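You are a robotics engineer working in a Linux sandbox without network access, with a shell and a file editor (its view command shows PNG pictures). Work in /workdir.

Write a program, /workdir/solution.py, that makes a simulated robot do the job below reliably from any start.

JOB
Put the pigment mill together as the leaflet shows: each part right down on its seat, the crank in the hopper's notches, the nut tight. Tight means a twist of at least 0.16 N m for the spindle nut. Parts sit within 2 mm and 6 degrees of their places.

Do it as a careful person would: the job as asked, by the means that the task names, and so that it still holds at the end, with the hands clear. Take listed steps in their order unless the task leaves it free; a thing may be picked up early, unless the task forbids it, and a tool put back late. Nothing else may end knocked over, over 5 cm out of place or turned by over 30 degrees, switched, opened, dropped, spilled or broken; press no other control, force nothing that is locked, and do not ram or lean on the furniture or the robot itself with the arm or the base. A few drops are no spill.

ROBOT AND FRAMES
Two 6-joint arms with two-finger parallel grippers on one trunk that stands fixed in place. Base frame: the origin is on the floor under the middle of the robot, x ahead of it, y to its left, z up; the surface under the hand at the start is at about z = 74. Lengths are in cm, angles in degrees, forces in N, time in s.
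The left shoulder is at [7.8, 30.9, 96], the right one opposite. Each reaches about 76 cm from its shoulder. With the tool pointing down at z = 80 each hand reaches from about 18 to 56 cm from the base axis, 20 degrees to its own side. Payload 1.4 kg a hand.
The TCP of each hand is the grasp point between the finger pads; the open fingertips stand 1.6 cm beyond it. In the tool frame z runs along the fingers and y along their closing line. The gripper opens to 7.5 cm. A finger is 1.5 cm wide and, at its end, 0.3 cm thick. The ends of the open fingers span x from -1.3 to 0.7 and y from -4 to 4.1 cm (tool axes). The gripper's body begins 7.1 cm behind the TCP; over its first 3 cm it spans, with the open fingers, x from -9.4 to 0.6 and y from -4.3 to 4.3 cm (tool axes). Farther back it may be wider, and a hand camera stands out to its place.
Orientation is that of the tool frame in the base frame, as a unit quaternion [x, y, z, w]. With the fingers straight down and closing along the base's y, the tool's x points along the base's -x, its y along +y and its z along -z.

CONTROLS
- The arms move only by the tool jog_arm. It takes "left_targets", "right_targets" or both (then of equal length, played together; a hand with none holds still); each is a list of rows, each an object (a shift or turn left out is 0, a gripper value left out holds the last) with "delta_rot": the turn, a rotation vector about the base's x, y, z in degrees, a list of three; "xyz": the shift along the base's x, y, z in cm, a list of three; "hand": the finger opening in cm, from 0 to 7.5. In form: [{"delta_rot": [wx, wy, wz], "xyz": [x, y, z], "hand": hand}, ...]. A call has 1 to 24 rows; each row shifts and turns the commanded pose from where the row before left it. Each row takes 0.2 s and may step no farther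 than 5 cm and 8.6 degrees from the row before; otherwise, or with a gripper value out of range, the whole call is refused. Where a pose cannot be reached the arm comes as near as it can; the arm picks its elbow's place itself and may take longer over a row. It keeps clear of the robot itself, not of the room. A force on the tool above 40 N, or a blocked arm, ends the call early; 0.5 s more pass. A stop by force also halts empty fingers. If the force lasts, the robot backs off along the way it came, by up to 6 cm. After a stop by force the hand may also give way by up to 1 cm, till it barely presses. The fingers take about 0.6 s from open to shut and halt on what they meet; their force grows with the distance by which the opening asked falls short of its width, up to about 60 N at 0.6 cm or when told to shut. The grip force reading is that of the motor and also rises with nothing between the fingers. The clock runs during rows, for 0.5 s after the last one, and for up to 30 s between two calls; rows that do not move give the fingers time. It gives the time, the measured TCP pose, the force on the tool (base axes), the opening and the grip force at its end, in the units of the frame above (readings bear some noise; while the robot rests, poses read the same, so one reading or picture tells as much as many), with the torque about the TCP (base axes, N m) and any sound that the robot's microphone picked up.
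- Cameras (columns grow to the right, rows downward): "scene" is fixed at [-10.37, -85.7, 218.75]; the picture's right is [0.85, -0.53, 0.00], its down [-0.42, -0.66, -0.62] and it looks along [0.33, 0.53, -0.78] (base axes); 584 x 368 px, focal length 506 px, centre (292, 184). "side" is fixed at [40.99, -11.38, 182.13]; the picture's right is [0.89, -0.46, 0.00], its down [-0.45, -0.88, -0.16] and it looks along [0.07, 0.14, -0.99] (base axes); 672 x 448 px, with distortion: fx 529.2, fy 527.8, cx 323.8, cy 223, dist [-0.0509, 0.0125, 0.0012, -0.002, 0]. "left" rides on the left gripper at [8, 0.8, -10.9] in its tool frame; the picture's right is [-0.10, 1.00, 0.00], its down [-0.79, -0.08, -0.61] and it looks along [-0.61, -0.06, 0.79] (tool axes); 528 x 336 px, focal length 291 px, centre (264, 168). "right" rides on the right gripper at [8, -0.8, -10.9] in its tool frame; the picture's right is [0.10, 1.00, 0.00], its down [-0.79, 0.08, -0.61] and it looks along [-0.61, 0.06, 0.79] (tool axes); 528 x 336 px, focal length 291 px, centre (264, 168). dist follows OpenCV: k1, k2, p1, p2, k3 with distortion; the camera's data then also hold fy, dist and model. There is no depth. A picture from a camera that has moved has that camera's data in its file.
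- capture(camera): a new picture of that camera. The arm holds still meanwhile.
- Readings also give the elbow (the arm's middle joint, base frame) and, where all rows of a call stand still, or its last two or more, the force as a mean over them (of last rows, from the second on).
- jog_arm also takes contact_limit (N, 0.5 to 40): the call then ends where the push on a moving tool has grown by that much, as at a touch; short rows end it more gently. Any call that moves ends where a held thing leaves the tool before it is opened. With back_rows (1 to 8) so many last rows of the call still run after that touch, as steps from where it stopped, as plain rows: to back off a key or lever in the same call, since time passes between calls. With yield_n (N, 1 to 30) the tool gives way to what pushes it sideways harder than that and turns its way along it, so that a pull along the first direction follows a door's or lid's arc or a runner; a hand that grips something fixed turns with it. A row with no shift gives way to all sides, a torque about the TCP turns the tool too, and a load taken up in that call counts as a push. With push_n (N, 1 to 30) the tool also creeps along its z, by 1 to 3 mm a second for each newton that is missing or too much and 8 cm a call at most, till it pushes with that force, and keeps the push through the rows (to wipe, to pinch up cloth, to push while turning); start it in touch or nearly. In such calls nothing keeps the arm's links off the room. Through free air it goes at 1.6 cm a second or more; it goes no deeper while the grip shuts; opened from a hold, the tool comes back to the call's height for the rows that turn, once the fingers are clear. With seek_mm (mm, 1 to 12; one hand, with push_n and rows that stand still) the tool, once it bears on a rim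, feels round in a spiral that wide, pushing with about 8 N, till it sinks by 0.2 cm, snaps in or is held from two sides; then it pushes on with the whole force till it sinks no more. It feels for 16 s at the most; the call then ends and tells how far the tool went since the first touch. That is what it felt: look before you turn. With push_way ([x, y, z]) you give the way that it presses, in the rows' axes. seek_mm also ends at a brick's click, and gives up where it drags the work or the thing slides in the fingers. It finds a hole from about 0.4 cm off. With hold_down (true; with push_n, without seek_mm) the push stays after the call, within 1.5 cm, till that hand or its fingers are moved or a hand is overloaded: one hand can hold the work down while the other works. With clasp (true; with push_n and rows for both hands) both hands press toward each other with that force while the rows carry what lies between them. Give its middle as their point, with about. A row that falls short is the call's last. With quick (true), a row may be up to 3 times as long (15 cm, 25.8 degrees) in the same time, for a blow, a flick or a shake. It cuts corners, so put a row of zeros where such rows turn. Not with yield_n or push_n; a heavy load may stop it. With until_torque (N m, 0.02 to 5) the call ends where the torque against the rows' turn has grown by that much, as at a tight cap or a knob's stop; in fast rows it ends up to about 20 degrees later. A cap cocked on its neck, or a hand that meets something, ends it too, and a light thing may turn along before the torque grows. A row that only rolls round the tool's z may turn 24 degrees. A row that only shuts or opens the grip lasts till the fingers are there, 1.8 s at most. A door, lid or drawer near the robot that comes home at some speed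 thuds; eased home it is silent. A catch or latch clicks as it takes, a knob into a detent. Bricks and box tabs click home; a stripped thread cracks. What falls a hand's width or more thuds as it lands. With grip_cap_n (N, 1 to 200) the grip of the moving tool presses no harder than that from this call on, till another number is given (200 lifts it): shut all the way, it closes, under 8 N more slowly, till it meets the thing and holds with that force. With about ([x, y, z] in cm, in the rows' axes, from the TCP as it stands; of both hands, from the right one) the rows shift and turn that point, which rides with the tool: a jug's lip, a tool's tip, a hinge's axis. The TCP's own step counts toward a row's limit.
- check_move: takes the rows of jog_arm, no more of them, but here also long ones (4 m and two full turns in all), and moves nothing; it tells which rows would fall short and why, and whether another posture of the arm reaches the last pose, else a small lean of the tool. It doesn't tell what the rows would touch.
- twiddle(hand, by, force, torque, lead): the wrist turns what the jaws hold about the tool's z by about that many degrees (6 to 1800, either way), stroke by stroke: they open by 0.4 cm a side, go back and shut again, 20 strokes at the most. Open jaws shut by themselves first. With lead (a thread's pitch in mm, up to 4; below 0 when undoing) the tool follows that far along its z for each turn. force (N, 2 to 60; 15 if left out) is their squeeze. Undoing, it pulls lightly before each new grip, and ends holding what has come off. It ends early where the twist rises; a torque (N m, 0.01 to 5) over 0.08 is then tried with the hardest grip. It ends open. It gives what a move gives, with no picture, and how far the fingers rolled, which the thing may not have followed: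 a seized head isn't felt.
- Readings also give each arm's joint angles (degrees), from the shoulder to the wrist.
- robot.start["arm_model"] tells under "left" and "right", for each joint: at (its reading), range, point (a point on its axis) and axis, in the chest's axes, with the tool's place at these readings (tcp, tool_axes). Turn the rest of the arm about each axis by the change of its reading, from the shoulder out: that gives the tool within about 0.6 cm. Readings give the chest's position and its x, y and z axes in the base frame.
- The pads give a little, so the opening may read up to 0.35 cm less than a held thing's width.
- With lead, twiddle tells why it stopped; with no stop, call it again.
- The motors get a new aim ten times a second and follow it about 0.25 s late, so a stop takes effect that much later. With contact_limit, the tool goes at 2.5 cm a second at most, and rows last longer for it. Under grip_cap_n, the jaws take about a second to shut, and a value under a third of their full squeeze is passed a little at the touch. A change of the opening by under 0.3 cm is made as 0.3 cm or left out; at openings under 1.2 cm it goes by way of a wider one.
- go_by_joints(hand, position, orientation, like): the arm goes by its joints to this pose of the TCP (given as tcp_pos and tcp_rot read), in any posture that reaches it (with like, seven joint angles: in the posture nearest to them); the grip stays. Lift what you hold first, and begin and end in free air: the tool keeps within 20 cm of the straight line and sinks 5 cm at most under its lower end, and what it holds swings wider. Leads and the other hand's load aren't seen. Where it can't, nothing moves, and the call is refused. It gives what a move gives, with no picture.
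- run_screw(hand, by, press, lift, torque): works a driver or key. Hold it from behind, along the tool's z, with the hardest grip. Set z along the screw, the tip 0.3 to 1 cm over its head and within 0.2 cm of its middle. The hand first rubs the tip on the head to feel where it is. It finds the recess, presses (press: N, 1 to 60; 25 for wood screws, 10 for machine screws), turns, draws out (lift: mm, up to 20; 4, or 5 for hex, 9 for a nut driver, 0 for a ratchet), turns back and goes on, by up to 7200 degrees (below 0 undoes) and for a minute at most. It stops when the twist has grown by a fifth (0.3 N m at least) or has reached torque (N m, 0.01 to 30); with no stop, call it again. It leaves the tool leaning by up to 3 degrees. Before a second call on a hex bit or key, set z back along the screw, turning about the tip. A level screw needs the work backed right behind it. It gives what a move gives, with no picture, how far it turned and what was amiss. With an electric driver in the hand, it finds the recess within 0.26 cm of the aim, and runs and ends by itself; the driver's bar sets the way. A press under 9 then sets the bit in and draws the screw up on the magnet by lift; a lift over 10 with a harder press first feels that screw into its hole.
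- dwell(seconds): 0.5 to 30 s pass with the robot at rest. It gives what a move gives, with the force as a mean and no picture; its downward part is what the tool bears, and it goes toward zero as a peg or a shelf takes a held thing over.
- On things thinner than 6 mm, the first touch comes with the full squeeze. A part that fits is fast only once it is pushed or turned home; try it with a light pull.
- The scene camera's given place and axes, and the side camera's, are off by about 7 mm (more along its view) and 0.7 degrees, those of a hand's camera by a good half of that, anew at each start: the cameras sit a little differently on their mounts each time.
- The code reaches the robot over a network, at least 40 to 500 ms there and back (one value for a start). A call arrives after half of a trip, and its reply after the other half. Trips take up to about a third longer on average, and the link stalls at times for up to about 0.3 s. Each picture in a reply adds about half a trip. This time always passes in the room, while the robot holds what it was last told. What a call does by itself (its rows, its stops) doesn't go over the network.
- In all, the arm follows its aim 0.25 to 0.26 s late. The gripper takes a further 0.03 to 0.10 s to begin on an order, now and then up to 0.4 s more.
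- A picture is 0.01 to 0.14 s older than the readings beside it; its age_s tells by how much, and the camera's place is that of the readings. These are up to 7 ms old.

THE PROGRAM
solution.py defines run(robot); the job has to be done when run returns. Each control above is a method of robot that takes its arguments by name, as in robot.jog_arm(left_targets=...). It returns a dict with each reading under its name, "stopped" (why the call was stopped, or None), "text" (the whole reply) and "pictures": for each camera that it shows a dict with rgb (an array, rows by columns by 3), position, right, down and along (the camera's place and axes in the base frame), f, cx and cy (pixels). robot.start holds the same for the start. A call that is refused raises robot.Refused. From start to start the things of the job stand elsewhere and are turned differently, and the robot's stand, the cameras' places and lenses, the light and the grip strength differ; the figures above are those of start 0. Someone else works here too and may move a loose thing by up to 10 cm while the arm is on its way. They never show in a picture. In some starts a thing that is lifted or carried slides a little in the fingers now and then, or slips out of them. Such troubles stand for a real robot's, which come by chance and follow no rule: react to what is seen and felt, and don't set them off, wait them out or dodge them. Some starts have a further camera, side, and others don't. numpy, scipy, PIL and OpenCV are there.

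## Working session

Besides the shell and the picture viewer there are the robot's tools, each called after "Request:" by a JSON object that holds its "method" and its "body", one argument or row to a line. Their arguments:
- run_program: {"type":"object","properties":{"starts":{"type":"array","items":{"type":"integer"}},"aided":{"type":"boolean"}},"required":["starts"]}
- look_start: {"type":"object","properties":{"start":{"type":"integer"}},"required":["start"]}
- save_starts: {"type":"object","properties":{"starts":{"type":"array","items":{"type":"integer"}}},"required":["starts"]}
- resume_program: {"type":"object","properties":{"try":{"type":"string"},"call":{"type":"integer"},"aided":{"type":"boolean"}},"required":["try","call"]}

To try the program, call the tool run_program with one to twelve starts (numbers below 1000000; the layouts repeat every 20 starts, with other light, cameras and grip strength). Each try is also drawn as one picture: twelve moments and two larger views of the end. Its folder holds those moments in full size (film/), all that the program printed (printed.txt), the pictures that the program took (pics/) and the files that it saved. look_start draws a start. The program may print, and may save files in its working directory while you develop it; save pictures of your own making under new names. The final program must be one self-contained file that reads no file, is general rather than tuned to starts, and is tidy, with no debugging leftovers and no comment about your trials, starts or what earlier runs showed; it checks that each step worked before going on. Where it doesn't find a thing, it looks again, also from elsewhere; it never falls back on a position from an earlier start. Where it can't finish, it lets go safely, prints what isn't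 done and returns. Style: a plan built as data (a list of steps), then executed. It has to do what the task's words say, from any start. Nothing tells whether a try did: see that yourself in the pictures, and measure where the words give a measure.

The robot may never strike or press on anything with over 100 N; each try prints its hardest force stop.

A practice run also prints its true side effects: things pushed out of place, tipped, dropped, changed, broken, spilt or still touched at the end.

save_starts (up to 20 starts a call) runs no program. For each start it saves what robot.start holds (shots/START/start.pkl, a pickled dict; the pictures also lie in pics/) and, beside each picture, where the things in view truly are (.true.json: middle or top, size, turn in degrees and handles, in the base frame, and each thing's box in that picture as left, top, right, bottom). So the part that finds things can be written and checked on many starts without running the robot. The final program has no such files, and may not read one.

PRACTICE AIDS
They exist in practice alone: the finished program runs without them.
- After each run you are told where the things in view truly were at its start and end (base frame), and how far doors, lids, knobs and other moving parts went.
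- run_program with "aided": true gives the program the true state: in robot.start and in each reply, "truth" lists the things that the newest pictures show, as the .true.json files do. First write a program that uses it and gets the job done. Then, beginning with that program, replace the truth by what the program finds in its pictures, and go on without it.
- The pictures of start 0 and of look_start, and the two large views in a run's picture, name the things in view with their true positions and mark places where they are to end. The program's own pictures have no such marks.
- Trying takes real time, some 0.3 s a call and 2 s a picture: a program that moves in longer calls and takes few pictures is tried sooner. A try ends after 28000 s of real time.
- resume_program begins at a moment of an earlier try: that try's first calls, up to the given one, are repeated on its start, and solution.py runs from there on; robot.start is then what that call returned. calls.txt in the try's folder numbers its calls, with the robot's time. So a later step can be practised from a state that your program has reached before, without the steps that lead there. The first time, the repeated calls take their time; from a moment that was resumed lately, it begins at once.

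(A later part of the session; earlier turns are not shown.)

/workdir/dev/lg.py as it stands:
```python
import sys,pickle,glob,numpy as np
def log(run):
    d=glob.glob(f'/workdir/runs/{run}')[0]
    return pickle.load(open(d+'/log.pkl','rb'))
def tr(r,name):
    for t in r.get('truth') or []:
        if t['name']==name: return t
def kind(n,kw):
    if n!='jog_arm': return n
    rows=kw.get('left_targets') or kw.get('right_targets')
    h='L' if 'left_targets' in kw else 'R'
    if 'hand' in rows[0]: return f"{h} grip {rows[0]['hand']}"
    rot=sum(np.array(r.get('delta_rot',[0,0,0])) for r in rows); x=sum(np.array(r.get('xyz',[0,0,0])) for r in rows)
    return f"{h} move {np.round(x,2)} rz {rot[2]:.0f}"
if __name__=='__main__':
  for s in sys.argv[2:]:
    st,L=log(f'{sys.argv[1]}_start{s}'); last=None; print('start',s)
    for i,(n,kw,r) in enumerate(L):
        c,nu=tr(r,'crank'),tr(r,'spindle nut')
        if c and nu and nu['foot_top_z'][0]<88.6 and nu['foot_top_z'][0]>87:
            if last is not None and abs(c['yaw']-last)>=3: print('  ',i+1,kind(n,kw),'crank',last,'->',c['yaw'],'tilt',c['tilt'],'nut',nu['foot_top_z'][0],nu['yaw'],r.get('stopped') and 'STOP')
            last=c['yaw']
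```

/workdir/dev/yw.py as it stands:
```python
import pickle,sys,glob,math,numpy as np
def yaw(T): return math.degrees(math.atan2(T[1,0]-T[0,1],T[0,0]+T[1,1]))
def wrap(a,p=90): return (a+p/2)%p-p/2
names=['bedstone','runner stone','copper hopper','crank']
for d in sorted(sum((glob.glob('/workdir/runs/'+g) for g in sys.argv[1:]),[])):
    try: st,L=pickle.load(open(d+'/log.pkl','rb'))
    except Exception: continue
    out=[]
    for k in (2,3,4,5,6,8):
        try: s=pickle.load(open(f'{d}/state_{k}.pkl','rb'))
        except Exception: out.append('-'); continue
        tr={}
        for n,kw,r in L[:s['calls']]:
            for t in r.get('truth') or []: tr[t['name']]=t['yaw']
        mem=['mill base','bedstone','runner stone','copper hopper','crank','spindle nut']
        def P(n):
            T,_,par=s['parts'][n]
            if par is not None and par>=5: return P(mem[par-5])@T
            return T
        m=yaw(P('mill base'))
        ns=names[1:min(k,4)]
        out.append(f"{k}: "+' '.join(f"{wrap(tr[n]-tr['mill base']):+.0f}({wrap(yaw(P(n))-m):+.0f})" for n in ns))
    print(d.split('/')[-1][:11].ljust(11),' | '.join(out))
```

```bash
cd /workdir/dev; python3 yw.py '033*'; cd ../runs; for s in 84 87 113 88; do echo == $s; grep -B9 -A3 -E "PRINT Trouble" 033_start$s/dbg.txt | cut -c1-220; done
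```

```text
033_start11 2: -1(-0) | 3: -1(-1) -1(-1) | 4: -3(-1) -5(-1) -5(-4) | 5: -3(-0) -5(-0) -5(-4) | 6: -1(+1) +1(+1) +0(+0) | 8: -1(+0) +2(+0) +0(-0)
033_start12 2: +0(-0) | 3: +0(-0) +1(+1) | 4: +1(+0) +2(+1) +3(+3) | 5: +1(-0) +2(+0) +3(+2) | 6: +1(+1) +1(+1) +3(+1) | 8: +2(+1) +2(+1) +3(+1)
033_start12 2: +0(+1) | 3: +0(+0) -1(-0) | 4: +0(+0) +1(-0) +2(+3) | 5: +0(+0) +1(-0) +3(+3) | 6: -1(+1) -1(+1) +1(+1) | 8: +0(+1) +0(+1) +2(+1)
033_start81 2: +0(+0) | 3: +0(+0) +0(-0) | 4: +0(+0) +0(-0) +2(+2) | 5: +0(-0) +0(-1) +1(+1) | 6: +0(-0) +0(-0) +1(+1) | 8: +0(-0) +1(-1) +2(+1)
033_start82 2: +0(+1) | 3: +0(+0) +0(+0) | 4: +0(+0) +1(-0) +1(+0) | 5: +1(+3) +4(+2) +6(+3) | 6: +1(+1) +2(+1) +3(+1) | 8: +1(+0) +2(+0) +4(+0)
033_start83 2: +0(-0) | 3: -1(-0) -1(-1) | 4: +0(-0) +1(-1) +3(+2) | 5: +0(-1) +1(-2) +2(+2) | 6: +0(-0) +1(-1) +2(+2) | 8: +0(-1) +1(-2) +3(+1)
033_start84 2: +0(+1) | 3: +0(+0) +0(+1) | 4: +0(+0) +0(+0) +0(+1) | 5: +3(+9) +6(+9) +8(+9) | 6: +0(+1) -2(+1) -1(+1) | 8: +0(+1) -2(+1) -1(+1)
033_start85 2: +0(+1) | 3: -1(+1) -1(+0) | 4: -1(+1) -1(+0) +0(+0) | 5: -1(+1) -1(+0) -1(+1) | 6: -1(+1) -1(+0) -1(+0) | 8: -1(+0) -1(-0) -1(-0)
033_start86 2: +0(+1) | 3: +0(+0) +0(+0) | 4: +0(+0) +0(+0) +2(+3) | 5: +0(-0) +0(-0) +2(+2) | 6: -1(+0) +0(+0) +1(+1) | 8: -1(-0) -1(-0) +1(+0)
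033_start87 2: +0(+0) | 3: +0(-0) -1(-1) | 4: +0(-0) +1(-0) +2(+3) | 5: +1(-0) +1(-1) +3(+2) | 6: +2(+1) +2(+1) +4(+1) | 8: +2(+1) +2(+1) +4(+2)
033_start88 2: +0(+0) | 3: +0(-0) +0(+0) | 4: +0(-0) -1(-1) +1(+1) | 5: +0(-0) -1(-1) +1(+1) | 6: +0(-0) -1(-1) +1(+1) | 8: +1(-0) +0(-1) +1(+0)
033_start89 2: +0(+0) | 3: -1(+1) +0(-0) | 4: +0(+1) -1(-0) +0(-0) | 5: -1(-0) -1(-1) +0(-1) | 6: -1(+0) -1(-1) +0(-1) | 8: +0(-0) +0(-1) +0(-1)
== 84
[ 247  264.0] SAVED 3
[ 247  264.0] PLAN crank right [ 1.64 40.    0.12] TRUE [59.8, -29.0, 78.1] yaw -90.0 tilt 0 foot 76.1
[ 252  270.1] 57 left watch mill 0.63 beds 0.61 runn 0.60 Y:copp -88 copp 0.57 cran 0.48 spin 0.54
[ 258  278.8] 58 right approach Y:cran -88 cran 0.73
[ 264  284.4] 59 right approach cran 0.70
[ 269  289.5] 60 right approach spin 0.39 cran 0.72
[ 276  296.0] 61 right lift cran 0.75
[ 281  303.1] 62 right confirm mill 0.50 runn 0.47 copp 0.45 cran 0.17/0.32/0.23!
[ 282  303.1] 63 left confirm mill 0.55 beds 0.60 runn 0.51 copp 0.48 spin 0.51 cran 0.23!
[ 282  303.1] PRINT Trouble with the crank: lost sight of the crank.
[ 290  317.2]     sink 2.3 behind 0.37 [  6.26 -26.24] [-1.   0.2  3.9]
[ 298  326.1] 64 right find mill 0.65 beds 0.58 runn 0.48 spin 0.62 S:cran 0.72 M0@[ 61.2 -27.3  75.7] y-75 t0
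[ 298  326.1] PLAN crank right [ 15.43  40.   -14.67] TRUE [59.9, -29.0, 78.1] yaw -76.0 tilt 0 foot 76.1
--
[ 366  400.1] 83 right approach mill 0.61 beds 0.34? Y:spin 2 spin 0.63
[ 370  404.4] 84 right approach mill 0.51/0.57 spin 0.47/0.62
[ 375  408.8] 85 right approach mill 0.66 spin 0.64
[ 380  414.2] 86 right lift mill 0.54 beds 0.06? spin 0.58
[ 385  421.6] 87 right confirm mill 0.53 runn 0.53 copp 0.54 cran 0.65 spin 0.60
[ 386  421.6] 88 left confirm mill 0.58 beds 0.47 runn 0.59 copp 0.59 cran 0.61 spin 0.39
[ 386  421.6]    spindle nut rel [-0.3   0.01 16.27] yaw 16.0 (mill 0.6) tilt [-0.73  0.29] TRUE [54.1, -2.0, 92.3] yaw -80.0 tilt 1 foot 91.6 F [-4.8 -2.8 -1.6] w 3.04
[ 399  434.3] 89 right confirm mill 0.53 runn 0.52 copp 0.52 cran 0.65 spin 0.24/0.39/0.39!
[ 400  434.3] 90 left confirm mill 0.25/0.60 beds 0.50 runn 0.61 copp 0.62 cran 0.64 spin 0.13/0.32!
[ 400  434.3] PRINT Trouble with the spindle nut: lost sight of the spindle nut.
[ 408  448.5]     sink 0.25 behind 0.4 [ -1.38 -26.68] [-1.3 -1.1  4.7]
[ 416  457.8] 91 right find mill 0.53 beds 0.60 runn 0.38 copp 0.31! cran 0.25! S:spin 0.69 M0@[ 52.8 -28.   74.9] y5 t0
[ 416  457.8] PLAN spindle nut right [17.09 40.   10.  ] TRUE [51.4, -29.1, 76.0] yaw -93.0 tilt 0 foot 75.3
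--
[ 571  690.3] 114 right regrip_nut mill 0.52 Y:runn -80 runn 0.51 copp 0.51 cran 0.54 spin 0.54
[ 576  699.4]     swing hd -7.7 z 13.004 F [-3.6 -3.2 -0.3] T [-0.03  0.    0.11] w 3.05 16.6 {'cran': -81.0, 'spin': 100.0, 'mill': -89.0}
[ 580  704.8] 115 right regrip_nut mill 0.54 Y:runn -80 runn 0.53 copp 0.53 cran 0.59 spin 0.53
[ 584  713.6]     swing hd -8.0 z 12.981 F [-5.6 -4.3  0.4] T [-0.14 -0.05  0.08] w 3.11 16.2 {'cran': -81.0, 'spin': 27.0, 'mill': -89.0}
[ 588  719.1] 116 right regrip_nut mill 0.51 Y:runn -80 runn 0.51 copp 0.50 cran 0.55 spin 0.55
[ 592  727.5]     swing hd -7.9 z 12.954 F [-4.2 -4.2 -0.7] T [-0.06  0.05  0.08] w 3.11 16.7 {'cran': -81.0, 'spin': -46.0, 'mill': -89.0}
[ 596  732.9] 117 right regrip_nut mill 0.54 Y:runn -80 runn 0.52 copp 0.51 cran 0.57 spin 0.53
[ 600  742.0]     swing hd -7.7 z 12.927 F [-4.6 -3.  -0.6] T [-0.09  0.01  0.05] w 3.05 17.2 {'cran': -81.0, 'spin': -116.0, 'mill': -89.0}
[ 605  748.3] 118 right regrip_nut mill 0.55 Y:runn -80 runn 0.53 copp 0.52 cran 0.53 spin 0.54
[ 609  754.9] PRINT Trouble with the spindle nut: the spindle nut is not in the right hand.
[ 616  763.5] 119 left watch mill 0.61 beds 0.49 runn 0.58 copp 0.56 cran 0.59 spin 0.51
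[ 617  763.5] 120 right confirm mill 0.56 runn 0.54 copp 0.55 cran 0.62 Y:spin -10 spin 0.60
[ 618  763.5] 121 left confirm mill 0.60 beds 0.50 runn 0.59 copp 0.58 cran 0.60 Y:spin -10 spin 0.46
== 87
[ 242  269.0] 58 right confirm mill 0.64 beds 0.42 runn 0.58 copp 0.55 y-91
[ 242  269.0]    copper hopper rel [ 0.03 -0.    8.78] yaw -91.4 (mill -0.7) tilt [0.02 0.15] TRUE [54.6, -2.1, 85.8] yaw -91.0 tilt 0 foot 84.1 F [ 4.5 -3.5 -0.2] w 6.93
[ 242  269.0] SAVED 3
[ 242  269.0] PLAN crank right [-0.21 40.   -1.18] TRUE [59.8, -29.0, 78.1] yaw -90.0 tilt 0 foot 76.1
[ 247  275.2] 59 left watch mill 0.68 beds 0.60 runn 0.63 Y:copp -91 copp 0.62 cran 0.64 spin 0.61
[ 253  284.0] 60 right approach Y:cran -90 cran 0.80
[ 256  287.4] 61 right approach cran 0.71
[ 260  291.4] 62 right approach spin 0.26? cran 0.76
[ 272  303.6] 63 right lift cran 0.76
[ 273  306.5] PRINT Trouble with the crank: the crank is not in the right hand.
[ 274  307.1]    STOPPED stopped in row 1 (right hand): the held thing left the tool; the commanded pose is now the
[ 279  312.1] 64 right find mill 0.71 beds 0.53 runn 0.54 spin 0.69 S:cran 0.66 M0@[ 58.9 -37.2  75. ] y-99 t1
[ 279  312.1] PLAN crank right [-9.23 40.    8.16] TRUE [58.8, -38.1, 77.5] yaw -92.0 tilt 11 foot 74.2
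== 113
[ 239  299.4] 54 right confirm mill 0.60 beds 0.51 runn 0.55 copp 0.54 y-92
[ 239  299.4]    copper hopper rel [0.04 0.02 8.79] yaw -92.1 (mill -1.4) tilt [0.18 0.42] TRUE [54.6, -2.0, 85.8] yaw -91.0 tilt 0 foot 84.1 F [ 3.1 -2.8 -0.9] w 6.91
[ 239  299.4] SAVED 3
[ 239  299.4] PLAN crank right [-0.47 40.   -1.68] TRUE [59.8, -29.0, 78.1] yaw -90.0 tilt 0 foot 76.1
[ 243  305.0] 55 left watch mill 0.57 beds 0.57 runn 0.54 Y:copp -92 copp 0.54 cran 0.43 spin 0.56
[ 249  314.3] 56 right approach Y:cran -90 cran 0.78
[ 253  318.9] 57 right approach cran 0.71
[ 262  328.6] 58 right approach spin 0.47 cran 0.74
[ 264  332.4]    STOPPED stopped in row 3 (right hand): the held thing left the tool; the commanded pose is now the
[ 264  332.4] PRINT Trouble with the crank: the right hand was stopped: stopped in row 3 (right hand): the held thing left the tool; the commanded pose is now the measured one.
[ 271  341.3] 59 right find mill 0.69 beds 0.57 runn 0.60 spin 0.74 S:cran 0.79 M0@[ 58.9 -29.5  76. ] y-92 t1
[ 271  341.3] PLAN crank right [-1.59 40.   -0.62] TRUE [59.8, -29.3, 78.1] yaw -91.0 tilt 0 foot 76.1
[ 272  341.3] 60 left watch mill 0.58 beds 0.59 runn 0.56 Y:copp -92 copp 0.55 cran 0.47 spin 0.51
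== 88
[ 233  219.7]    copper hopper rel [0.02 0.02 8.75] yaw -90.3 (mill -0.4) tilt [-0.06  0.01] TRUE [54.5, -2.0, 85.8] yaw -90.0 tilt 0 foot 84.1 F [ 3.  -2.2 -1.3] w 6.85
[ 233  219.7] SAVED 3
[ 233  219.7] PLAN crank right [ 0.02 40.   -0.36] TRUE [59.8, -29.0, 78.1] yaw -90.0 tilt 0 foot 76.1
[ 238  225.0] 55 left watch mill 0.56 beds 0.59 runn 0.56 Y:copp -90 copp 0.54 cran 0.45 spin 0.55
[ 244  232.9] 56 right approach Y:cran -90 cran 0.77
[ 250  238.0] 57 right approach cran 0.72
[ 254  241.7] 58 right approach spin 0.45 cran 0.71
[ 258  245.8]    STOPPED stopped in row 1 (right hand): the held thing left the tool; the commanded pose is now the
[ 259  245.8] 59 right lift cran 0.23/0.24!
[ 260  248.2] PRINT Trouble with the crank: the crank is not in the right hand.
[ 266  254.0] 60 right find mill 0.76 beds 0.67 runn 0.41 spin 0.67 S:cran 0.85 M0@[ 58.6 -29.2  75.9] y-94 t1
[ 266  254.0] PLAN crank right [-4.21 40.    3.14] TRUE [58.8, -29.3, 78.1] yaw -93.0 tilt 0 foot 76.1
[ 267  254.0] 61 left watch mill 0.53 beds 0.51 runn 0.49 Y:copp -91 copp 0.51 cran 0.54 spin 0.44
--
[ 333  315.3]    crank rel [-0.    0.02 11.65] yaw -89.9 (mill -0.4) tilt [-0.12 -0.08] TRUE [54.5, -2.4, 88.9] yaw -89.0 tilt 0 foot 86.9 F [-0.4  0.1 -0.9] w 6.85
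[ 333  315.3] SAVED 4
[ 333  315.3] PLAN spindle nut right [13.67 40.   10.  ] TRUE [51.4, -29.0, 76.0] yaw -90.0 tilt 0 foot 75.3
[ 334  315.3] 78 left watch mill 0.60 beds 0.48 runn 0.61 copp 0.59 cran 0.60 spin 0.56
[ 340  324.4] 79 right approach mill 0.69 beds 0.48 Y:spin 2 spin 0.67
[ 346  329.6] 80 right approach mill 0.61 beds 0.36 runn 0.41 spin 0.68
[ 352  334.3] 81 right approach mill 0.64 beds 0.34? spin 0.68
[ 359  341.0] 82 right lift mill 0.66 beds 0.47 runn 0.60 spin 0.68
[ 360  343.3]    STOPPED stopped in row 6 (right hand): the held thing left the tool; the commanded pose is now the
[ 360  343.3] PRINT Trouble with the spindle nut: the right hand was stopped: stopped in row 6 (right hand): the held thing left the tool; the commanded pose is now the measured one.
[ 367  350.5] 83 right find mill 0.71 beds 0.58 runn 0.68 copp 0.69 cran 0.70 S:spin 0.71 M0@[ 51.1 -29.6  75. ] y2 t0
[ 367  350.5] PLAN spindle nut right [14.16 40.   10.  ] TRUE [51.3, -29.3, 76.0] yaw -95.0 tilt 0 foot 75.3
[ 368  350.5] 84 left watch mill 0.60 beds 0.51 runn 0.60 copp 0.58 cran 0.58 spin 0.54
```

```bash
cd /workdir; ls; ls dev/src; wc -l dev/src/*.py; cat dev/mk.sh; ls runs | tail -20
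```

```text
__pycache__
dev
m_left.png
m_right.png
m_scene.png
m_side.png
pics
runs
shots
solution.py
start0
z.png
z2.png
a_geom.py
b_shapes.py
c_vision.py
d_world.py
e_motion.py
f_job.py
g_plan.py
y_debug.py
y_state.py
z_err.py
z_exp.py
z_stress.py
z_topple.py
z_yaw.py
   105 dev/src/a_geom.py
   237 dev/src/b_shapes.py
   170 dev/src/c_vision.py
   353 dev/src/d_world.py
   108 dev/src/e_motion.py
   665 dev/src/f_job.py
    28 dev/src/g_plan.py
   213 dev/src/y_debug.py
     2 dev/src/y_state.py
     5 dev/src/z_err.py
    40 dev/src/z_exp.py
    45 dev/src/z_stress.py
    36 dev/src/z_topple.py
    25 dev/src/z_yaw.py
  2032 total
#!/bin/bash
# usage: mk.sh files...  -> solution.py
cd /workdir/dev/src; cat "$@" > /workdir/solution.py; cd /workdir; python3 -m py_compile solution.py && wc -l solution.py
031_start74
031_start75
031_start76
031_start77
031_start78
031_start79
031_start80
032_start64
033_start113
033_start121
033_start123
033_start81
033_start82
033_start83
033_start84
033_start85
033_start86
033_start87
033_start88
033_start89
```

```bash
cd /workdir; dev/mk.sh a_geom.py b_shapes.py c_vision.py d_world.py e_motion.py f_job.py g_plan.py; sed -n 1,520p solution.py
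```

```text
1666 solution.py
"""Puts the pigment mill together.

Both hand cameras fit the outlines of the parts to their pictures. One Kalman filter holds
the poses of all parts together with the errors of the arms, so every picture also
calibrates the arms. One hand carries a part while the other one watches from the side.
Units: cm, degrees. A part's frame has its origin in the middle of its underside.
"""
import contextlib
import itertools
import math
from dataclasses import dataclass, replace

import cv2
import numpy as np
from scipy.linalg import block_diag
from scipy.ndimage import gaussian_filter1d
from scipy.spatial.transform import Rotation

DEG = math.pi / 180
TABLE_Z, BOARD_THICKNESS = 74.0, 1.3
FARTHEST_X = 75.0                       # nothing farther ahead is within reach
GOOD_FIT, GOOD_FIND = 0.35, 0.45        # share of an outline that has to lie on edges
ENOUGH_EDGE = 30                        # samples of an outline in sight


# ---------------------------------------------------------------- geometry

def turn(vector):
    return cv2.Rodrigues(np.asarray(vector, float) * DEG)[0]


def turn_of(R):
    return Rotation.from_matrix(R).as_rotvec() / DEG


def squared_up(R):
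    u, _, v = np.linalg.svd(R)
    return u @ v


def pose(p=(0, 0, 0), R=np.eye(3)):
    T = np.eye(4)
    T[:3, :3], T[:3, 3] = R, p
    return T


def twist(x):
    return pose(x[:3], turn(x[3:]))


def twist_of(T):
    return np.r_[T[:3, 3], turn_of(T[:3, :3])]


def upright(p, yaw=0.0):
    return pose(p, turn((0, 0, yaw)))


def inv(T):
    return pose(-T[:3, :3].T @ T[:3, 3], T[:3, :3].T)


def apply(T, points):
    return np.asarray(points, float) @ T[:3, :3].T + T[:3, 3]


def between(A, B):
    """Shift and turn, in base axes, that lead from pose A to pose B."""
    return np.r_[B[:3, 3] - A[:3, 3], turn_of(B[:3, :3] @ A[:3, :3].T)]


def moved(T, step):
    return pose(T[:3, 3] + step[:3], turn(step[3:]) @ T[:3, :3])


def raised(T, height):
    return pose((0, 0, height)) @ T


def yaw_of(T):
    return math.atan2(T[1, 0] - T[0, 1], T[0, 0] + T[1, 1]) / DEG


def tilt_of(T):
    return math.acos(np.clip(T[2, 2], -1, 1)) / DEG


def leaning(T):
    """The rotation of a pose without its yaw."""
    return T[:3, :3] @ turn((0, 0, -yaw_of(T)))


def wrap(angle, period=360):
    return (angle + period / 2) % period - period / 2


def norm(v):
    return float(np.linalg.norm(v))


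def tool_axes(heading, lean):
    """Fingers that lean from straight down toward the heading; the camera trails behind."""
    return turn((0, 0, heading)) @ turn((0, -lean, 0)) @ np.diag([-1.0, 1.0, -1.0])


# ---------------------------------------------------------------- shapes
# An edge is an array of samples: a point and its tangent in each row.

SPACING = 0.3


def line(p, q, n=None):
    p, q = np.array(p, float), np.array(q, float)
    n = n or max(2, round(norm(q - p) / SPACING))
    along = (np.arange(n) + 0.8) / (n + 0.6)
    return np.c_[p + np.outer(along, q - p), np.tile((q - p) / norm(q - p), (n, 1))]


def ring(r, z, x=0.0, n=None):
    a = np.linspace(0, 2 * math.pi, n or int(np.clip(20 * r, 12, 72)), endpoint=False)
    return np.c_[x + r * np.cos(a), r * np.sin(a), 0 * a + z, -np.sin(a), np.cos(a), 0 * a]


def placed(T, edge):
    return np.c_[apply(T, edge[:, :3]), edge[:, 3:] @ T[:3, :3].T]


def corners(half):
    return [(half, half), (-half, half), (-half, -half), (half, -half)]


def square(half, z):
    c = corners(half)
    return np.vstack([line((*c[i - 1], z), (*c[i], z), 6) for i in range(4)])


def posts(half, z0, z1):
    return np.vstack([line((*c, z0), (*c, z1), 3) for c in corners(half)])


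class Block:
    def __init__(self, xs, half_y, zs):
        self.xs, self.half_y, self.zs = xs, half_y, zs

    def holds(self, P, grow):
        return ((P[..., 0] > self.xs[0] - grow) & (P[..., 0] < self.xs[1] + grow)
                & (abs(P[..., 1]) < self.half_y + grow)
                & (P[..., 2] > self.zs[0] - grow) & (P[..., 2] < self.zs[1] + grow))

    def silhouette(self, eye, hollow):
        return []


class Lathe:
    """A round (or square) solid, given by its (radius, height) profile from the bottom up."""

    def __init__(self, *profile, x=0.0, round=True):
        self.r, self.z = np.array(profile, float).T
        self.x, self.round = x, round

    def holds(self, P, grow):
        x, y = abs(P[..., 0] - self.x), abs(P[..., 1])
        r = np.sqrt(x * x + y * y) if self.round else np.maximum(x, y)
        return ((P[..., 2] > self.z[0] - grow) & (P[..., 2] < self.z[-1] + grow)
                & (r < np.interp(P[..., 2], self.z, self.r) + grow))

    def silhouette(self, eye, hollow):
        """The edges where a face turned toward the eye meets one turned away."""
        end = 99 if hollow else 0
        r, z = np.r_[end, self.r, end], np.r_[self.z[0], self.z, self.z[-1]]
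        dr, dz = np.diff(r), np.diff(z)
        edges = []
        for i in range(1, len(r) - 1):
            E = ring(r[i], z[i], self.x) if self.round else square(r[i], z[i])
            ray = eye - E[:, :3]
            outward = ray[:, 0] * E[:, 4] - ray[:, 1] * E[:, 3]
            below, above = (dz[k] * outward - dr[k] * ray[:, 2] for k in (i - 1, i))
            edges.append(E[below * above < 0])
        distance, bearing = math.hypot(eye[0] - self.x, eye[1]), math.atan2(eye[1], eye[0] - self.x)
        for i in range(1, len(r) - 2) if self.round and not hollow else ():
            at_eye = r[i] + dr[i] / dz[i] * (eye[2] - z[i])
            if dz[i] > 0.35 and abs(at_eye) < distance:
                for a in bearing + np.array([1, -1]) * math.acos(at_eye / distance):
                    edges.append(line(*[(self.x + r[k] * math.cos(a), r[k] * math.sin(a), z[k])
                                        for k in (i, i + 1)]))
        return edges


class Fingers:
    """Both fingers in the tool frame, as sections at the heights Z."""
    Z = (-6.2, -5.0, -2.5, -0.6, 0.6, 1.6)
    FAR_X = (-6.7, -5.84, -4.09, -2.58, -1.61, -0.44)
    NEAR_X = (0.47, 0.49, 0.53, 0.56, 0.58, 0.6)
    INNER_Y = (0.25, 0.21, 0.12, 0.05, 0.01, -0.03)
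    OUTER_Y = (2.9, 2.52, 1.41, 0.63, 0.46, 0.24)

    def __init__(self, opening):
        self.half = opening / 2

    def holds(self, P, grow):
        x, y, z = P[..., 0], abs(P[..., 1]) - self.half, P[..., 2]
        return ((z > -7.2) & (z < self.Z[-1] + grow) & (y > -grow) & (x < 0.6 + grow)
                & (x > np.interp(z, self.Z, self.FAR_X) - grow)
                & (y < np.interp(z, self.Z, self.OUTER_Y) + grow))

    def silhouette(self, eye, hollow):
        rims = [(self.NEAR_X, self.OUTER_Y), (self.FAR_X, self.INNER_Y)]
        return [line(*[(x[k], side * (self.half + y[k]), self.Z[k]) for k in (i, i + 1)])
                for side in (1, -1) for x, y in rims for i in range(1, 5)]


class Shape:
    """Solids, less the holes, plus the inserts; creases are edges that show from any side."""

    def __init__(self, solids, holes=(), inserts=(), creases=(), *, middle, radius):
        self.solids, self.holes, self.inserts = list(solids), list(holes), list(inserts)
        self.creases, self.middle, self.radius = list(creases), np.array(middle, float), radius

    def holds(self, P, grow):
        inside = np.any([s.holds(P, grow) for s in self.solids], axis=0)
        for hole in self.holes:
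            inside &= ~hole.holds(P, -grow)
        for insert in self.inserts:
            inside |= insert.holds(P, grow)
        return inside

    def outline(self, eye):
        edges = [e for s in self.solids + self.inserts + self.holes
                 for e in s.silhouette(eye, s in self.holes)]
        E = np.vstack(self.creases + edges)
        E = E[np.any([self.holds(E[:, :3] - (0, 0, sink), 0.08) for sink in (0, 0.08)], axis=0)]
        return E[np.unique(E.round(2), axis=0, return_index=True)[1]]

    def hides(self, P, eye, grow):
        """Which of the points lie behind this shape, seen from the eye."""
        length = np.linalg.norm(eye - P, axis=1)
        ray = (eye - P) / length[:, None]
        nearest = ((self.middle - P) * ray).sum(1)
        half = np.sqrt(np.maximum(self.radius ** 2 + nearest ** 2 - ((self.middle - P) ** 2).sum(1), 0))
        first, last = np.maximum(nearest - half, 0.05), np.minimum(nearest + half, length - 4)
        hit = last > first
        steps = first[hit, None] + (last - first)[hit, None] * np.linspace(0, 1, 70) ** 1.3
        hit[hit] = self.holds(P[hit, None] + ray[hit, None] * steps[..., None], grow).any(1)
        return hit


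class Toppled(Shape):
    """A shape that lies on its top or on its side. Its frame stays upright, on the surface under it."""

    def __init__(self, shape, rest):
        self.shape, self.rest, self.middle, self.radius = shape, rest, apply(rest, shape.middle), shape.radius

    def holds(self, P, grow):
        return self.shape.holds(apply(inv(self.rest), P), grow)

    def outline(self, eye):
        return placed(self.rest, self.shape.outline(apply(inv(self.rest), eye)))


HAND_BODY = [Block((-9.4, 0.6), 5.5, (-10.1, -7.1)), Block((-6.0, 2.8), 4.5, (-20.0, -10.1)),
             Block((2.8, 10.0), 2.2, (-13.5, -10.1))]
WRIST = Block((-9.0, 0.5), 5.0, (-29.0, -13.0))


def hand_shape(opening):
    return Shape([Fingers(opening)] + HAND_BODY, middle=(0, 0, -9), radius=13.5)


def hand_points(opening):
    """Points all over a hand, for clearance checks."""
    fingers = np.vstack(Fingers(opening).silhouette(None, False))[:, :3]
    blocks = [np.mgrid[b.xs[0]:b.xs[1]:9j, -b.half_y:b.half_y:9j, b.zs[0]:b.zs[1]:5j].reshape(3, -1).T
              for b in HAND_BODY + [WRIST]]
    return np.vstack([fingers] + blocks)


# ---------------------------------------------------------------- the kit
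# Colours are relative to the surface around a part: log brightness, red - green, blue - green.

@dataclass(frozen=True, eq=False)
class Model:
    name: str
    shape: Shape
    symmetry: int                  # the turn after which it looks the same (0: any)
    spots: np.ndarray              # points on its top ...
    colour: tuple                  # ... and their colour
    surround: np.ndarray           # points on the surface around it


MILL = Model(
    "mill base",
    Shape([Lathe((5.75, 0), (5.75, 0.78), (5.56, 0.92), (2.35, 2.0), (2.02, 3.05), (4.97, 4.18), (4.97, 5.37))],
          [Lathe((4.67, 4.64), (4.67, 5.5))],
          [Lathe((0.8, 4), (0.8, 5.58), (0.6, 5.8), round=False), Lathe((0.38, 5.8), (0.38, 13.72), (0.14, 14.12))],
          [ring(4.97, 5.37), ring(4.67, 5.37), ring(4.67, 4.64),
           square(0.8, 4.64), square(0.8, 5.58), posts(0.8, 4.64, 5.58)], middle=(0, 0, 6), radius=8.6),
    90, ring(3.5, 4.7, n=10), (-0.3, -0.29, 0.64), ring(9.0, 0, n=15))
BEDSTONE = Model(
    "bedstone",
    Shape([Lathe((2.69, 0), (2.79, 0.11), (2.79, 1.89), (2.68, 2.0))],
          [Lathe((0.82, -1), (0.82, 1.87), (0.95, 2.0), (0.95, 2.1), round=False)], [],
          [ring(2.79, 1.89), square(0.82, 1.87)], middle=(0, 0, 1), radius=3.1),
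    90, ring(2.0, 2.0, n=10), (-0.2, -0.16, 0.31), ring(4.6, 0, n=15))
RUNNER = Model(
    "runner stone",
    Shape([Lathe((2.69, 0), (2.79, 0.1), (2.79, 2.09), (2.68, 2.22)),
           Lathe((0.9, 2.0), (0.9, 2.85), (0.77, 3.0), round=False)],
          [Lathe((0.39, -1), (0.39, 3.1))], [],
          [ring(2.79, 2.09), square(0.9, 2.22), square(0.9, 2.85), posts(0.9, 2.22, 2.85), ring(0.39, 3.0)],
          middle=(0, 0, 1.2), radius=3.2),
    90, ring(2.0, 2.2, n=10), (0.33, -0.11, 0.14), ring(4.6, 0, n=15))
HOPPER = Model(
    "copper hopper",
    Shape([Lathe((2.62, 0), (2.86, 3.41))],
          [Lathe((2.42, 0.25), (2.69, 3.55)), Block((-9, 9), 0.88, (2.86, 9)), Block((-0.89, 0.89), 0.89, (-1, 2))],
          [], [ring(2.68, 3.41), square(0.89, 0.25)]
          + [line((x, y, 2.86), (x, y, 3.41), 6) for x in (2.53, 2.71, -2.53, -2.71) for y in (0.88, -0.88)]
          + [line((x, -0.7, 2.86), (x, 0.7, 2.86), 5) for x in (2.68, -2.68)], middle=(0, 0, 1.7), radius=3.4),
    180, ring(2.0, 2.4, n=10), (-1.05, 0.6, -0.4), ring(4.8, 0, n=15))
CRANK = Model(
    "crank",
    Shape([Block((-4.78, 7.36), 0.74, (0, 0.74)), Lathe((1.57, 0.13), (1.57, 0.94), (1.4, 1.13), x=-4.78),
           Lathe((0.73, 0.74), (0.87, 2.83), (0.74, 3.75), (0.42, 3.98), x=6.52)],
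          [Lathe((0.42, -1), (0.42, 0.9))], [],
          [line((-3.4, y, z), (7.36, y, z), 24) for y in (0.74, -0.74) for z in (0, 0.74)]
          + [line((7.36, -0.74, z), (7.36, 0.74, z), 4) for z in (0, 0.74)]
          + [line((7.36, y, 0), (7.36, y, 0.74), 3) for y in (0.74, -0.74)]
          + [ring(1.57, 0.94, -4.78), ring(0.42, 0.74)], middle=(0.6, 0, 1.5), radius=7.6),
    360, np.vstack([ring(0.9, 1.1, -4.78, 4), line((-3, 0, 0.7), (5.5, 0, 0.7), 6)]), (-0.85, -0.13, 0.32),
    np.vstack([line((-5, y, -0.5), (6, y, -0.5), 7) for y in (3, -3)]))
NUT = Model(
    "spindle nut",
    Shape([Lathe((0.79, 0), (0.79, 0.45), (1.57, 0.55), (1.57, 1.36), (1.5, 1.5))], [Lathe((0.39, -1), (0.39, 1.6))],
          [], [ring(1.5, 1.5), ring(0.39, 1.5), ring(1.57, 0.55), ring(0.79, 0.45), ring(0.79, 0), ring(0.39, 0)],
          middle=(0, 0, 0.8), radius=1.9),
    0, ring(1.05, 1.5, n=10), (-0.9, 0.24, -0.54), ring(3.0, 0, n=15))

# A nut that has fallen may lie upside down, or on its rim with its top toward -x.
FLIPPED_NUT = replace(NUT, shape=Toppled(NUT.shape, pose((0, 0, 1.5), turn((0, 180, 0)))), spots=ring(1.2, 1, n=10))
NUT_ON_RIM = replace(NUT, shape=Toppled(NUT.shape, pose((1, 0, 1.57), turn((0, -90, 0)))), symmetry=360,
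                     spots=placed(pose((0, 0, 1.57), turn((0, 90, 0))), ring(1.1, 0, n=10)))


# ---------------------------------------------------------------- pictures

@dataclass
class Fit:
    """A shape's pose in the camera, what the edges tell about it, and how well they agree."""
    pose: np.ndarray
    information: np.ndarray = None
    pull: np.ndarray = None
    score: float = 0.0
    samples: int = 0
    surprise: float = 0.0          # squared distance from the expected pose, in standard deviations


class Picture:
    LAST_ROW = 268                 # the gripper's rail fills the picture from here down

    def __init__(self, data):
        self.rgb = data["rgb"].astype(np.float32)
        self.f, self.centre = data["f"], np.array([data["cx"], data["cy"]]) - 0.5
        self.height, self.width = self.rgb.shape[:2]
        self.edge_maps = None

    def project(self, P):
        return self.centre + self.f * P[..., :2] / np.maximum(P[..., 2:], 0.5)

    def shows(self, uv):
        return (uv > 3).all(-1) & (uv < (self.width - 4, self.LAST_ROW)).all(-1)

    def sample(self, uv):
        uv = uv.astype(np.float32)
        return cv2.remap(self.rgb, uv[..., 0], uv[..., 1], cv2.INTER_LINEAR, borderMode=cv2.BORDER_REPLICATE)

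    def marks(self, T, E):
        """Pixels and normals of edge samples, and how the pixels move with a twist of the shape."""
        P = apply(T, E[:, :3])
        uv = self.project(P)
        slope = np.concatenate([np.tile(self.f * np.eye(2), (len(P), 1, 1)), (self.centre - uv)[..., None]], 2)
        slope = slope / np.maximum(P[:, 2], 0.5)[:, None, None] @ T[:3, :3]
        tangent = (slope @ E[:, 3:, None])[..., 0]
        normal = tangent[:, ::-1] * (-1, 1) / (np.linalg.norm(tangent, axis=1, keepdims=True) + 1e-9)
        return uv, normal, np.concatenate([slope, np.cross(E[:, None, :3], slope) * DEG], 2)

    def nearest_edges(self, uv, normal, reach):
        """Offset to the best edge along each normal, and a weight for its strength."""
        offsets = np.arange(-2 * reach - 2, 2 * reach + 2.01, 0.5)
        across, along = uv[:, None] + offsets[:, None] * normal[:, None], normal[:, None, ::-1] * (1, -1)
        profile = sum(self.sample(across + k * along) for k in (-1.3, 0, 1.3)) / 3
        rise = 2 * np.linalg.norm(gaussian_filter1d(profile, 1.3, axis=1, order=1), axis=2)
        strength = rise / (rise + 0.08 * (gaussian_filter1d(profile.mean(2), 3, axis=1) + 30))
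        peak = np.zeros(rise.shape, bool)
        peak[:, 2:-2] = (rise[:, 2:-2] >= rise[:, 1:-3]) & (rise[:, 2:-2] > rise[:, 3:-1])
        merit = peak * strength ** 2 * np.exp(-0.5 * (offsets / reach) ** 2)
        i, k = np.arange(len(uv)), merit.argmax(1).clip(1, len(offsets) - 2)
        a, b, c = rise[i, k - 1], rise[i, k], rise[i, k + 1]
        offset = offsets[k] + 0.25 * np.clip((a - c) / np.minimum(a - 2 * b + c, -1e-6), -1, 1)
        return offset, np.clip((strength[i, k] - 0.2) / 0.35, 0, 1) * (merit[i, k] > 0) * self.shows(uv)

    def edge_map(self, uv, normal):
        """How much blurred edge with the given normal there is at the pixels."""
        if self.edge_maps is None:
            smooth = cv2.GaussianBlur(self.rgb, (0, 0), 0.8)
            gx, gy = cv2.Sobel(smooth, -1, 1, 0) / 8, cv2.Sobel(smooth, -1, 0, 1) / 8
            xx, xy, yy = (gx * gx).sum(2), (gx * gy).sum(2), (gy * gy).sum(2)
            rise, angle = np.sqrt(xx + yy), 0.5 * np.arctan2(2 * xy, xx - yy)
            strength = (rise / (rise + 0.06 * (cv2.GaussianBlur(smooth.mean(2), (0, 0), 1.5) + 30))) ** 2
            maps = np.array([strength * (np.cos(angle - k * math.pi / 12) ** 2) ** 6 for k in range(12)])
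            self.edge_maps = np.array([cv2.GaussianBlur(m, (0, 0), 2.0) - 0.7 * cv2.GaussianBlur(m, (0, 0), 5.0)
                                       for m in maps])
        way = np.rint(np.arctan2(normal[:, 1], normal[:, 0]) * 12 / math.pi).astype(int) % 12
        u, v = np.rint(uv[..., 0]).astype(int), np.rint(uv[..., 1]).astype(int)
        return self.edge_maps[way, v.clip(0, self.height - 1), u.clip(0, self.width - 1)] * self.shows(uv)

    def guesses(self, T, E, doubt):
        """Twists, drawn from the doubt about pose T, that bring the edges near ones in the picture."""
        uv, normal, motion = self.marks(T, E[::1 + len(E) // 90])
        blur = np.einsum("nai,ij,naj->n", motion, doubt, motion).mean() ** 0.5
        if blur < 1.0:
            return [np.zeros(6)]
        rng = np.random.default_rng(0)

        def draw(spread, count):
            values, axes = np.linalg.eigh(spread)
            return rng.normal(size=(count, 6)) * np.sqrt(np.maximum(values, 0)) @ axes.T

        def merit(twists):
            return self.edge_map(uv + np.einsum("nai,ki->kna", motion, twists), normal).mean(1)

        def distinct(twists, count):
            twists, chosen = twists[np.argsort(-merit(twists))[:400]], []
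            while len(twists) and len(chosen) < count:
                chosen.append(twists[0])
                apart = twists - twists[0]
                twists = twists[np.einsum("ki,ij,kj->k", apart, metric, apart) > 2.5 ** 2]
            return chosen

        metric = np.einsum("nai,naj->ij", motion, motion) / len(uv)
        near = np.linalg.solve(np.eye(6) + doubt @ metric / 1.5 ** 2, doubt)
        found = distinct(draw(2 * doubt, int(np.clip(150 * blur ** 1.5, 400, 12000))), 10)
        for _ in range(2):
            found = distinct(np.vstack([z + draw(near, 150) for z in found]), 6)
        return [np.zeros(6)] + found[:4]

    def refine(self, T, edges_at, doubt, start, reaches):
        """Robust least squares of the edge offsets, held to pose T by the doubt about it."""
        z = start
        for i, reach in enumerate(reaches):
            if i % 4 == 0:
                E = edges_at(T @ twist(z))
            if len(E) < 8:
                return Fit(T)
            seen = T @ twist(z)
            uv, normal, motion = self.marks(seen, E)
            offset, strength = self.nearest_edges(uv, normal, reach)
            A = (normal[:, None] @ motion)[:, 0]
            weight = strength / (1 + (2 * offset / reach) ** 2) / (0.6 * reach) ** 2
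            information, pull = A.T @ (A * weight[:, None]), A.T @ (weight * offset)
            last, z = z, np.linalg.solve(np.eye(6) + doubt @ information, doubt @ (pull + information @ z))
        agreement = strength * np.exp(-(offset / 0.8) ** 2)
        surprise = last @ np.linalg.solve(doubt + 1e-5 * np.eye(6), last)
        return Fit(seen, information, pull, (agreement.sum() - 0.25 * surprise) / (len(E) + 10), len(E), surprise)

    def fit(self, T, edges_at, doubt):
        E = edges_at(T)
        if len(E) < 8:
            return Fit(T)
        tries = [self.refine(T, lambda _: E, doubt, z, (2.5, 2, 1.5, 1.2)) for z in self.guesses(T, E, doubt)]
        best = max(tries, key=lambda fit: fit.score)
        return self.refine(T, edges_at, doubt, twist_of(inv(T) @ best.pose), (1.5, 1.5, 1.2, 1, 1, 1, 1))

    def yaw_merit(self, T, E):
        """How many of the edge samples that move with the shape's yaw lie on edges in the picture."""
        if len(E) < 8:
            return 0.0
        uv, normal, motion = self.marks(T, E)
        offset, strength = self.nearest_edges(uv, normal, 1.2)
        return (strength ** 2 * np.exp(-offset ** 2)) @ (abs((normal[:, None] @ motion)[:, 0, 5]) > 0.08)

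    def colours(self, poses, points):
        P = np.einsum("kij,nj->kni", poses[:, :3, :3], points[:, :3]) + poses[:, None, :3, 3]
        c = np.log(self.sample(self.project(P)) + 8)
        return np.stack([c.mean(2), c[..., 0] - c[..., 1], c[..., 2] - c[..., 1]], 2)

    def colour_match(self, model, poses):
        """For poses of a part in the camera: how well its top shows the part's colour (0 to 1)."""
        contrast = self.colours(poses, model.spots) - np.median(self.colours(poses, model.surround), axis=1)[:, None]
        tolerance = np.array([0.25, 0.08, 0.08]) + np.array([0.35, 0.25, 0.25]) * np.abs(model.colour)
        return np.exp(-0.5 * (((contrast - model.colour) / tolerance) ** 2).sum(2)).mean(1)

    def candidates(self, model, camera, rest):
        """Poses at the height of the pose `rest` where the colours fit the part."""
        uv = np.mgrid[4:self.width - 4:3, 4:self.LAST_ROW:3].reshape(2, -1).T
        rays = np.c_[(uv - self.centre) / self.f, np.ones(len(uv))] @ camera[:3, :3].T
        rays = rays[rays[:, 2] < -0.2]
        places = camera[:3, 3] + rays * ((rest[2, 3] - camera[2, 3]) / rays[:, 2:])
        places = places[(np.linalg.norm(places - camera[:3, 3], axis=1) < 55) & (places[:, 0] < FARTHEST_X)]
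        if not len(places):
            return []
        yaws = range(0, 360, 10) if model is CRANK else [0]
        poses = np.concatenate([np.tile(upright((0, 0, 0), yaw) @ rest, (len(places), 1, 1)) for yaw in yaws])
        poses[:, :3, 3] = np.tile(places, (len(yaws), 1))
        match = np.concatenate([self.colour_match(model, inv(camera) @ T) for T in np.split(poses, len(yaws))])
        found = []
        while match.max() > 0.3 and len(found) < 5:
            found.append(poses[match.argmax()])
            match[np.linalg.norm(poses[:, :3, 3] - found[-1][:3, 3], axis=1) < 2.5] = 0
        if model is CRANK:
            found += [T @ upright((1.0, 0, 0), 180) for T in found]
        return found


# ---------------------------------------------------------------- what is known of the world

def adjoint(T):
    """Maps a twist in the frame T to one in base axes, about the base's origin."""
    A = np.zeros((6, 6))
    A[:3, :3] = A[3:, 3:] = T[:3, :3]
    A[:3, 3:] = np.cross(T[:3, 3], T[:3, :3], axis=0) * DEG
```

```bash
cd /workdir; cat dev/k4.py; ls runs/033_start87; cat runs/033_start87/printed.txt | head -50; wc -l runs/033_start87/calls.txt
```

```text
from lg import *
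import sys
st,L=log(sys.argv[1])
for i in range(int(sys.argv[2])-1,int(sys.argv[3])):
    n,kw,r=L[i]
    T={t['name'][:4]:t for t in r.get('truth') or []}
    print(i+1,kind(n,kw)[:44].ljust(44),r.get('right_tcp_pos'),r.get('right_wrist_force'),r.get('right_grip_width'),' '.join(f"{k} {T[k]['centre'][:3]} y{T[k]['yaw']:.0f} t{T[k]['tilt']}" for k in ('mill','cran','spin') if k in T))
calls.txt
dbg.txt
film
film.png
log.pkl
pics
printed.txt
solution.py
state_0.pkl
state_1.pkl
state_2.pkl
state_3.pkl
state_4.pkl
state_5.pkl
state_6.pkl
state_7.pkl
state_8.pkl
v000_l_find.jpg
v001_r_find.jpg
v002_l_watch.jpg
v003_r_watch.jpg
v004_r_watch.jpg
v005_l_approach.jpg
v006_l_approach.jpg
v007_l_approach.jpg
v008_l_lift.jpg
v009_l_confirm.jpg
v010_r_confirm.jpg
v011_l_confirm.jpg
v012_r_confirm.jpg
v013_l_confirm.jpg
v014_r_confirm.jpg
v015_l_confirm.jpg
v016_r_confirm.jpg
v017_l_confirm.jpg
v018_r_confirm.jpg
v019_l_confirm.jpg
v020_r_confirm.jpg
v021_l_confirm.jpg
v022_r_confirm.jpg
v023_l_watch.jpg
v024_r_approach.jpg
v025_r_approach.jpg
v026_r_approach.jpg
v027_r_lift.jpg
v028_r_confirm.jpg
v029_l_confirm.jpg
v030_r_confirm.jpg
v031_l_confirm.jpg
v032_r_confirm.jpg
v033_l_confirm.jpg
v034_r_confirm.jpg
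v035_l_confirm.jpg
v036_r_confirm.jpg
v037_l_confirm.jpg
v038_r_confirm.jpg
v039_l_confirm.jpg
v040_r_confirm.jpg
v041_l_confirm.jpg
v042_r_watch.jpg
v043_l_approach.jpg
v044_l_approach.jpg
v045_l_approach.jpg
v046_l_lift.jpg
v047_l_confirm.jpg
v048_r_confirm.jpg
v049_l_confirm.jpg
v050_r_confirm.jpg
v051_l_confirm.jpg
v052_r_confirm.jpg
v053_l_confirm.jpg
v054_r_confirm.jpg
v055_l_confirm.jpg
v056_r_confirm.jpg
v057_l_confirm.jpg
v058_r_confirm.jpg
v059_l_watch.jpg
v060_r_approach.jpg
v061_r_approach.jpg
v062_r_approach.jpg
v063_r_lift.jpg
v064_r_find.jpg
v065_l_watch.jpg
v066_r_approach.jpg
v067_r_approach.jpg
v068_r_approach.jpg
v069_r_lift.jpg
v070_r_confirm.jpg
v071_l_confirm.jpg
v072_r_confirm.jpg
v073_l_confirm.jpg
v074_r_confirm.jpg
v075_l_confirm.jpg
v076_r_confirm.jpg
v077_l_confirm.jpg
v078_r_confirm.jpg
v079_l_confirm.jpg
v080_r_confirm.jpg
v081_l_confirm.jpg
v082_l_watch.jpg
v083_r_approach.jpg
v084_r_approach.jpg
v085_r_approach.jpg
v086_r_lift.jpg
v087_r_confirm.jpg
v088_l_confirm.jpg
v089_r_confirm.jpg
v090_l_confirm.jpg
v091_r_confirm.jpg
v092_l_confirm.jpg
v095_r_regrip_nut.jpg
v100_r_regrip_nut.jpg
v105_r_regrip_nut.jpg
v110_r_regrip_nut.jpg
v115_r_regrip_nut.jpg
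v119_l_watch.jpg
v120_l_crank_error.jpg
v121_r_watch.jpg
v122_r_crank_error.jpg
v123_r_reach_in.jpg
v124_l_watch.jpg
v125_l_crank_error.jpg
v126_r_watch.jpg
v127_r_crank_error.jpg
v128_r_reach_in.jpg
v130_r_regrip_nut.jpg
v134_l_inspect.jpg
v135_r_inspect.jpg
Trouble with the crank: the crank is not in the right hand.
The mill is put together.
727 runs/033_start87/calls.txt
```

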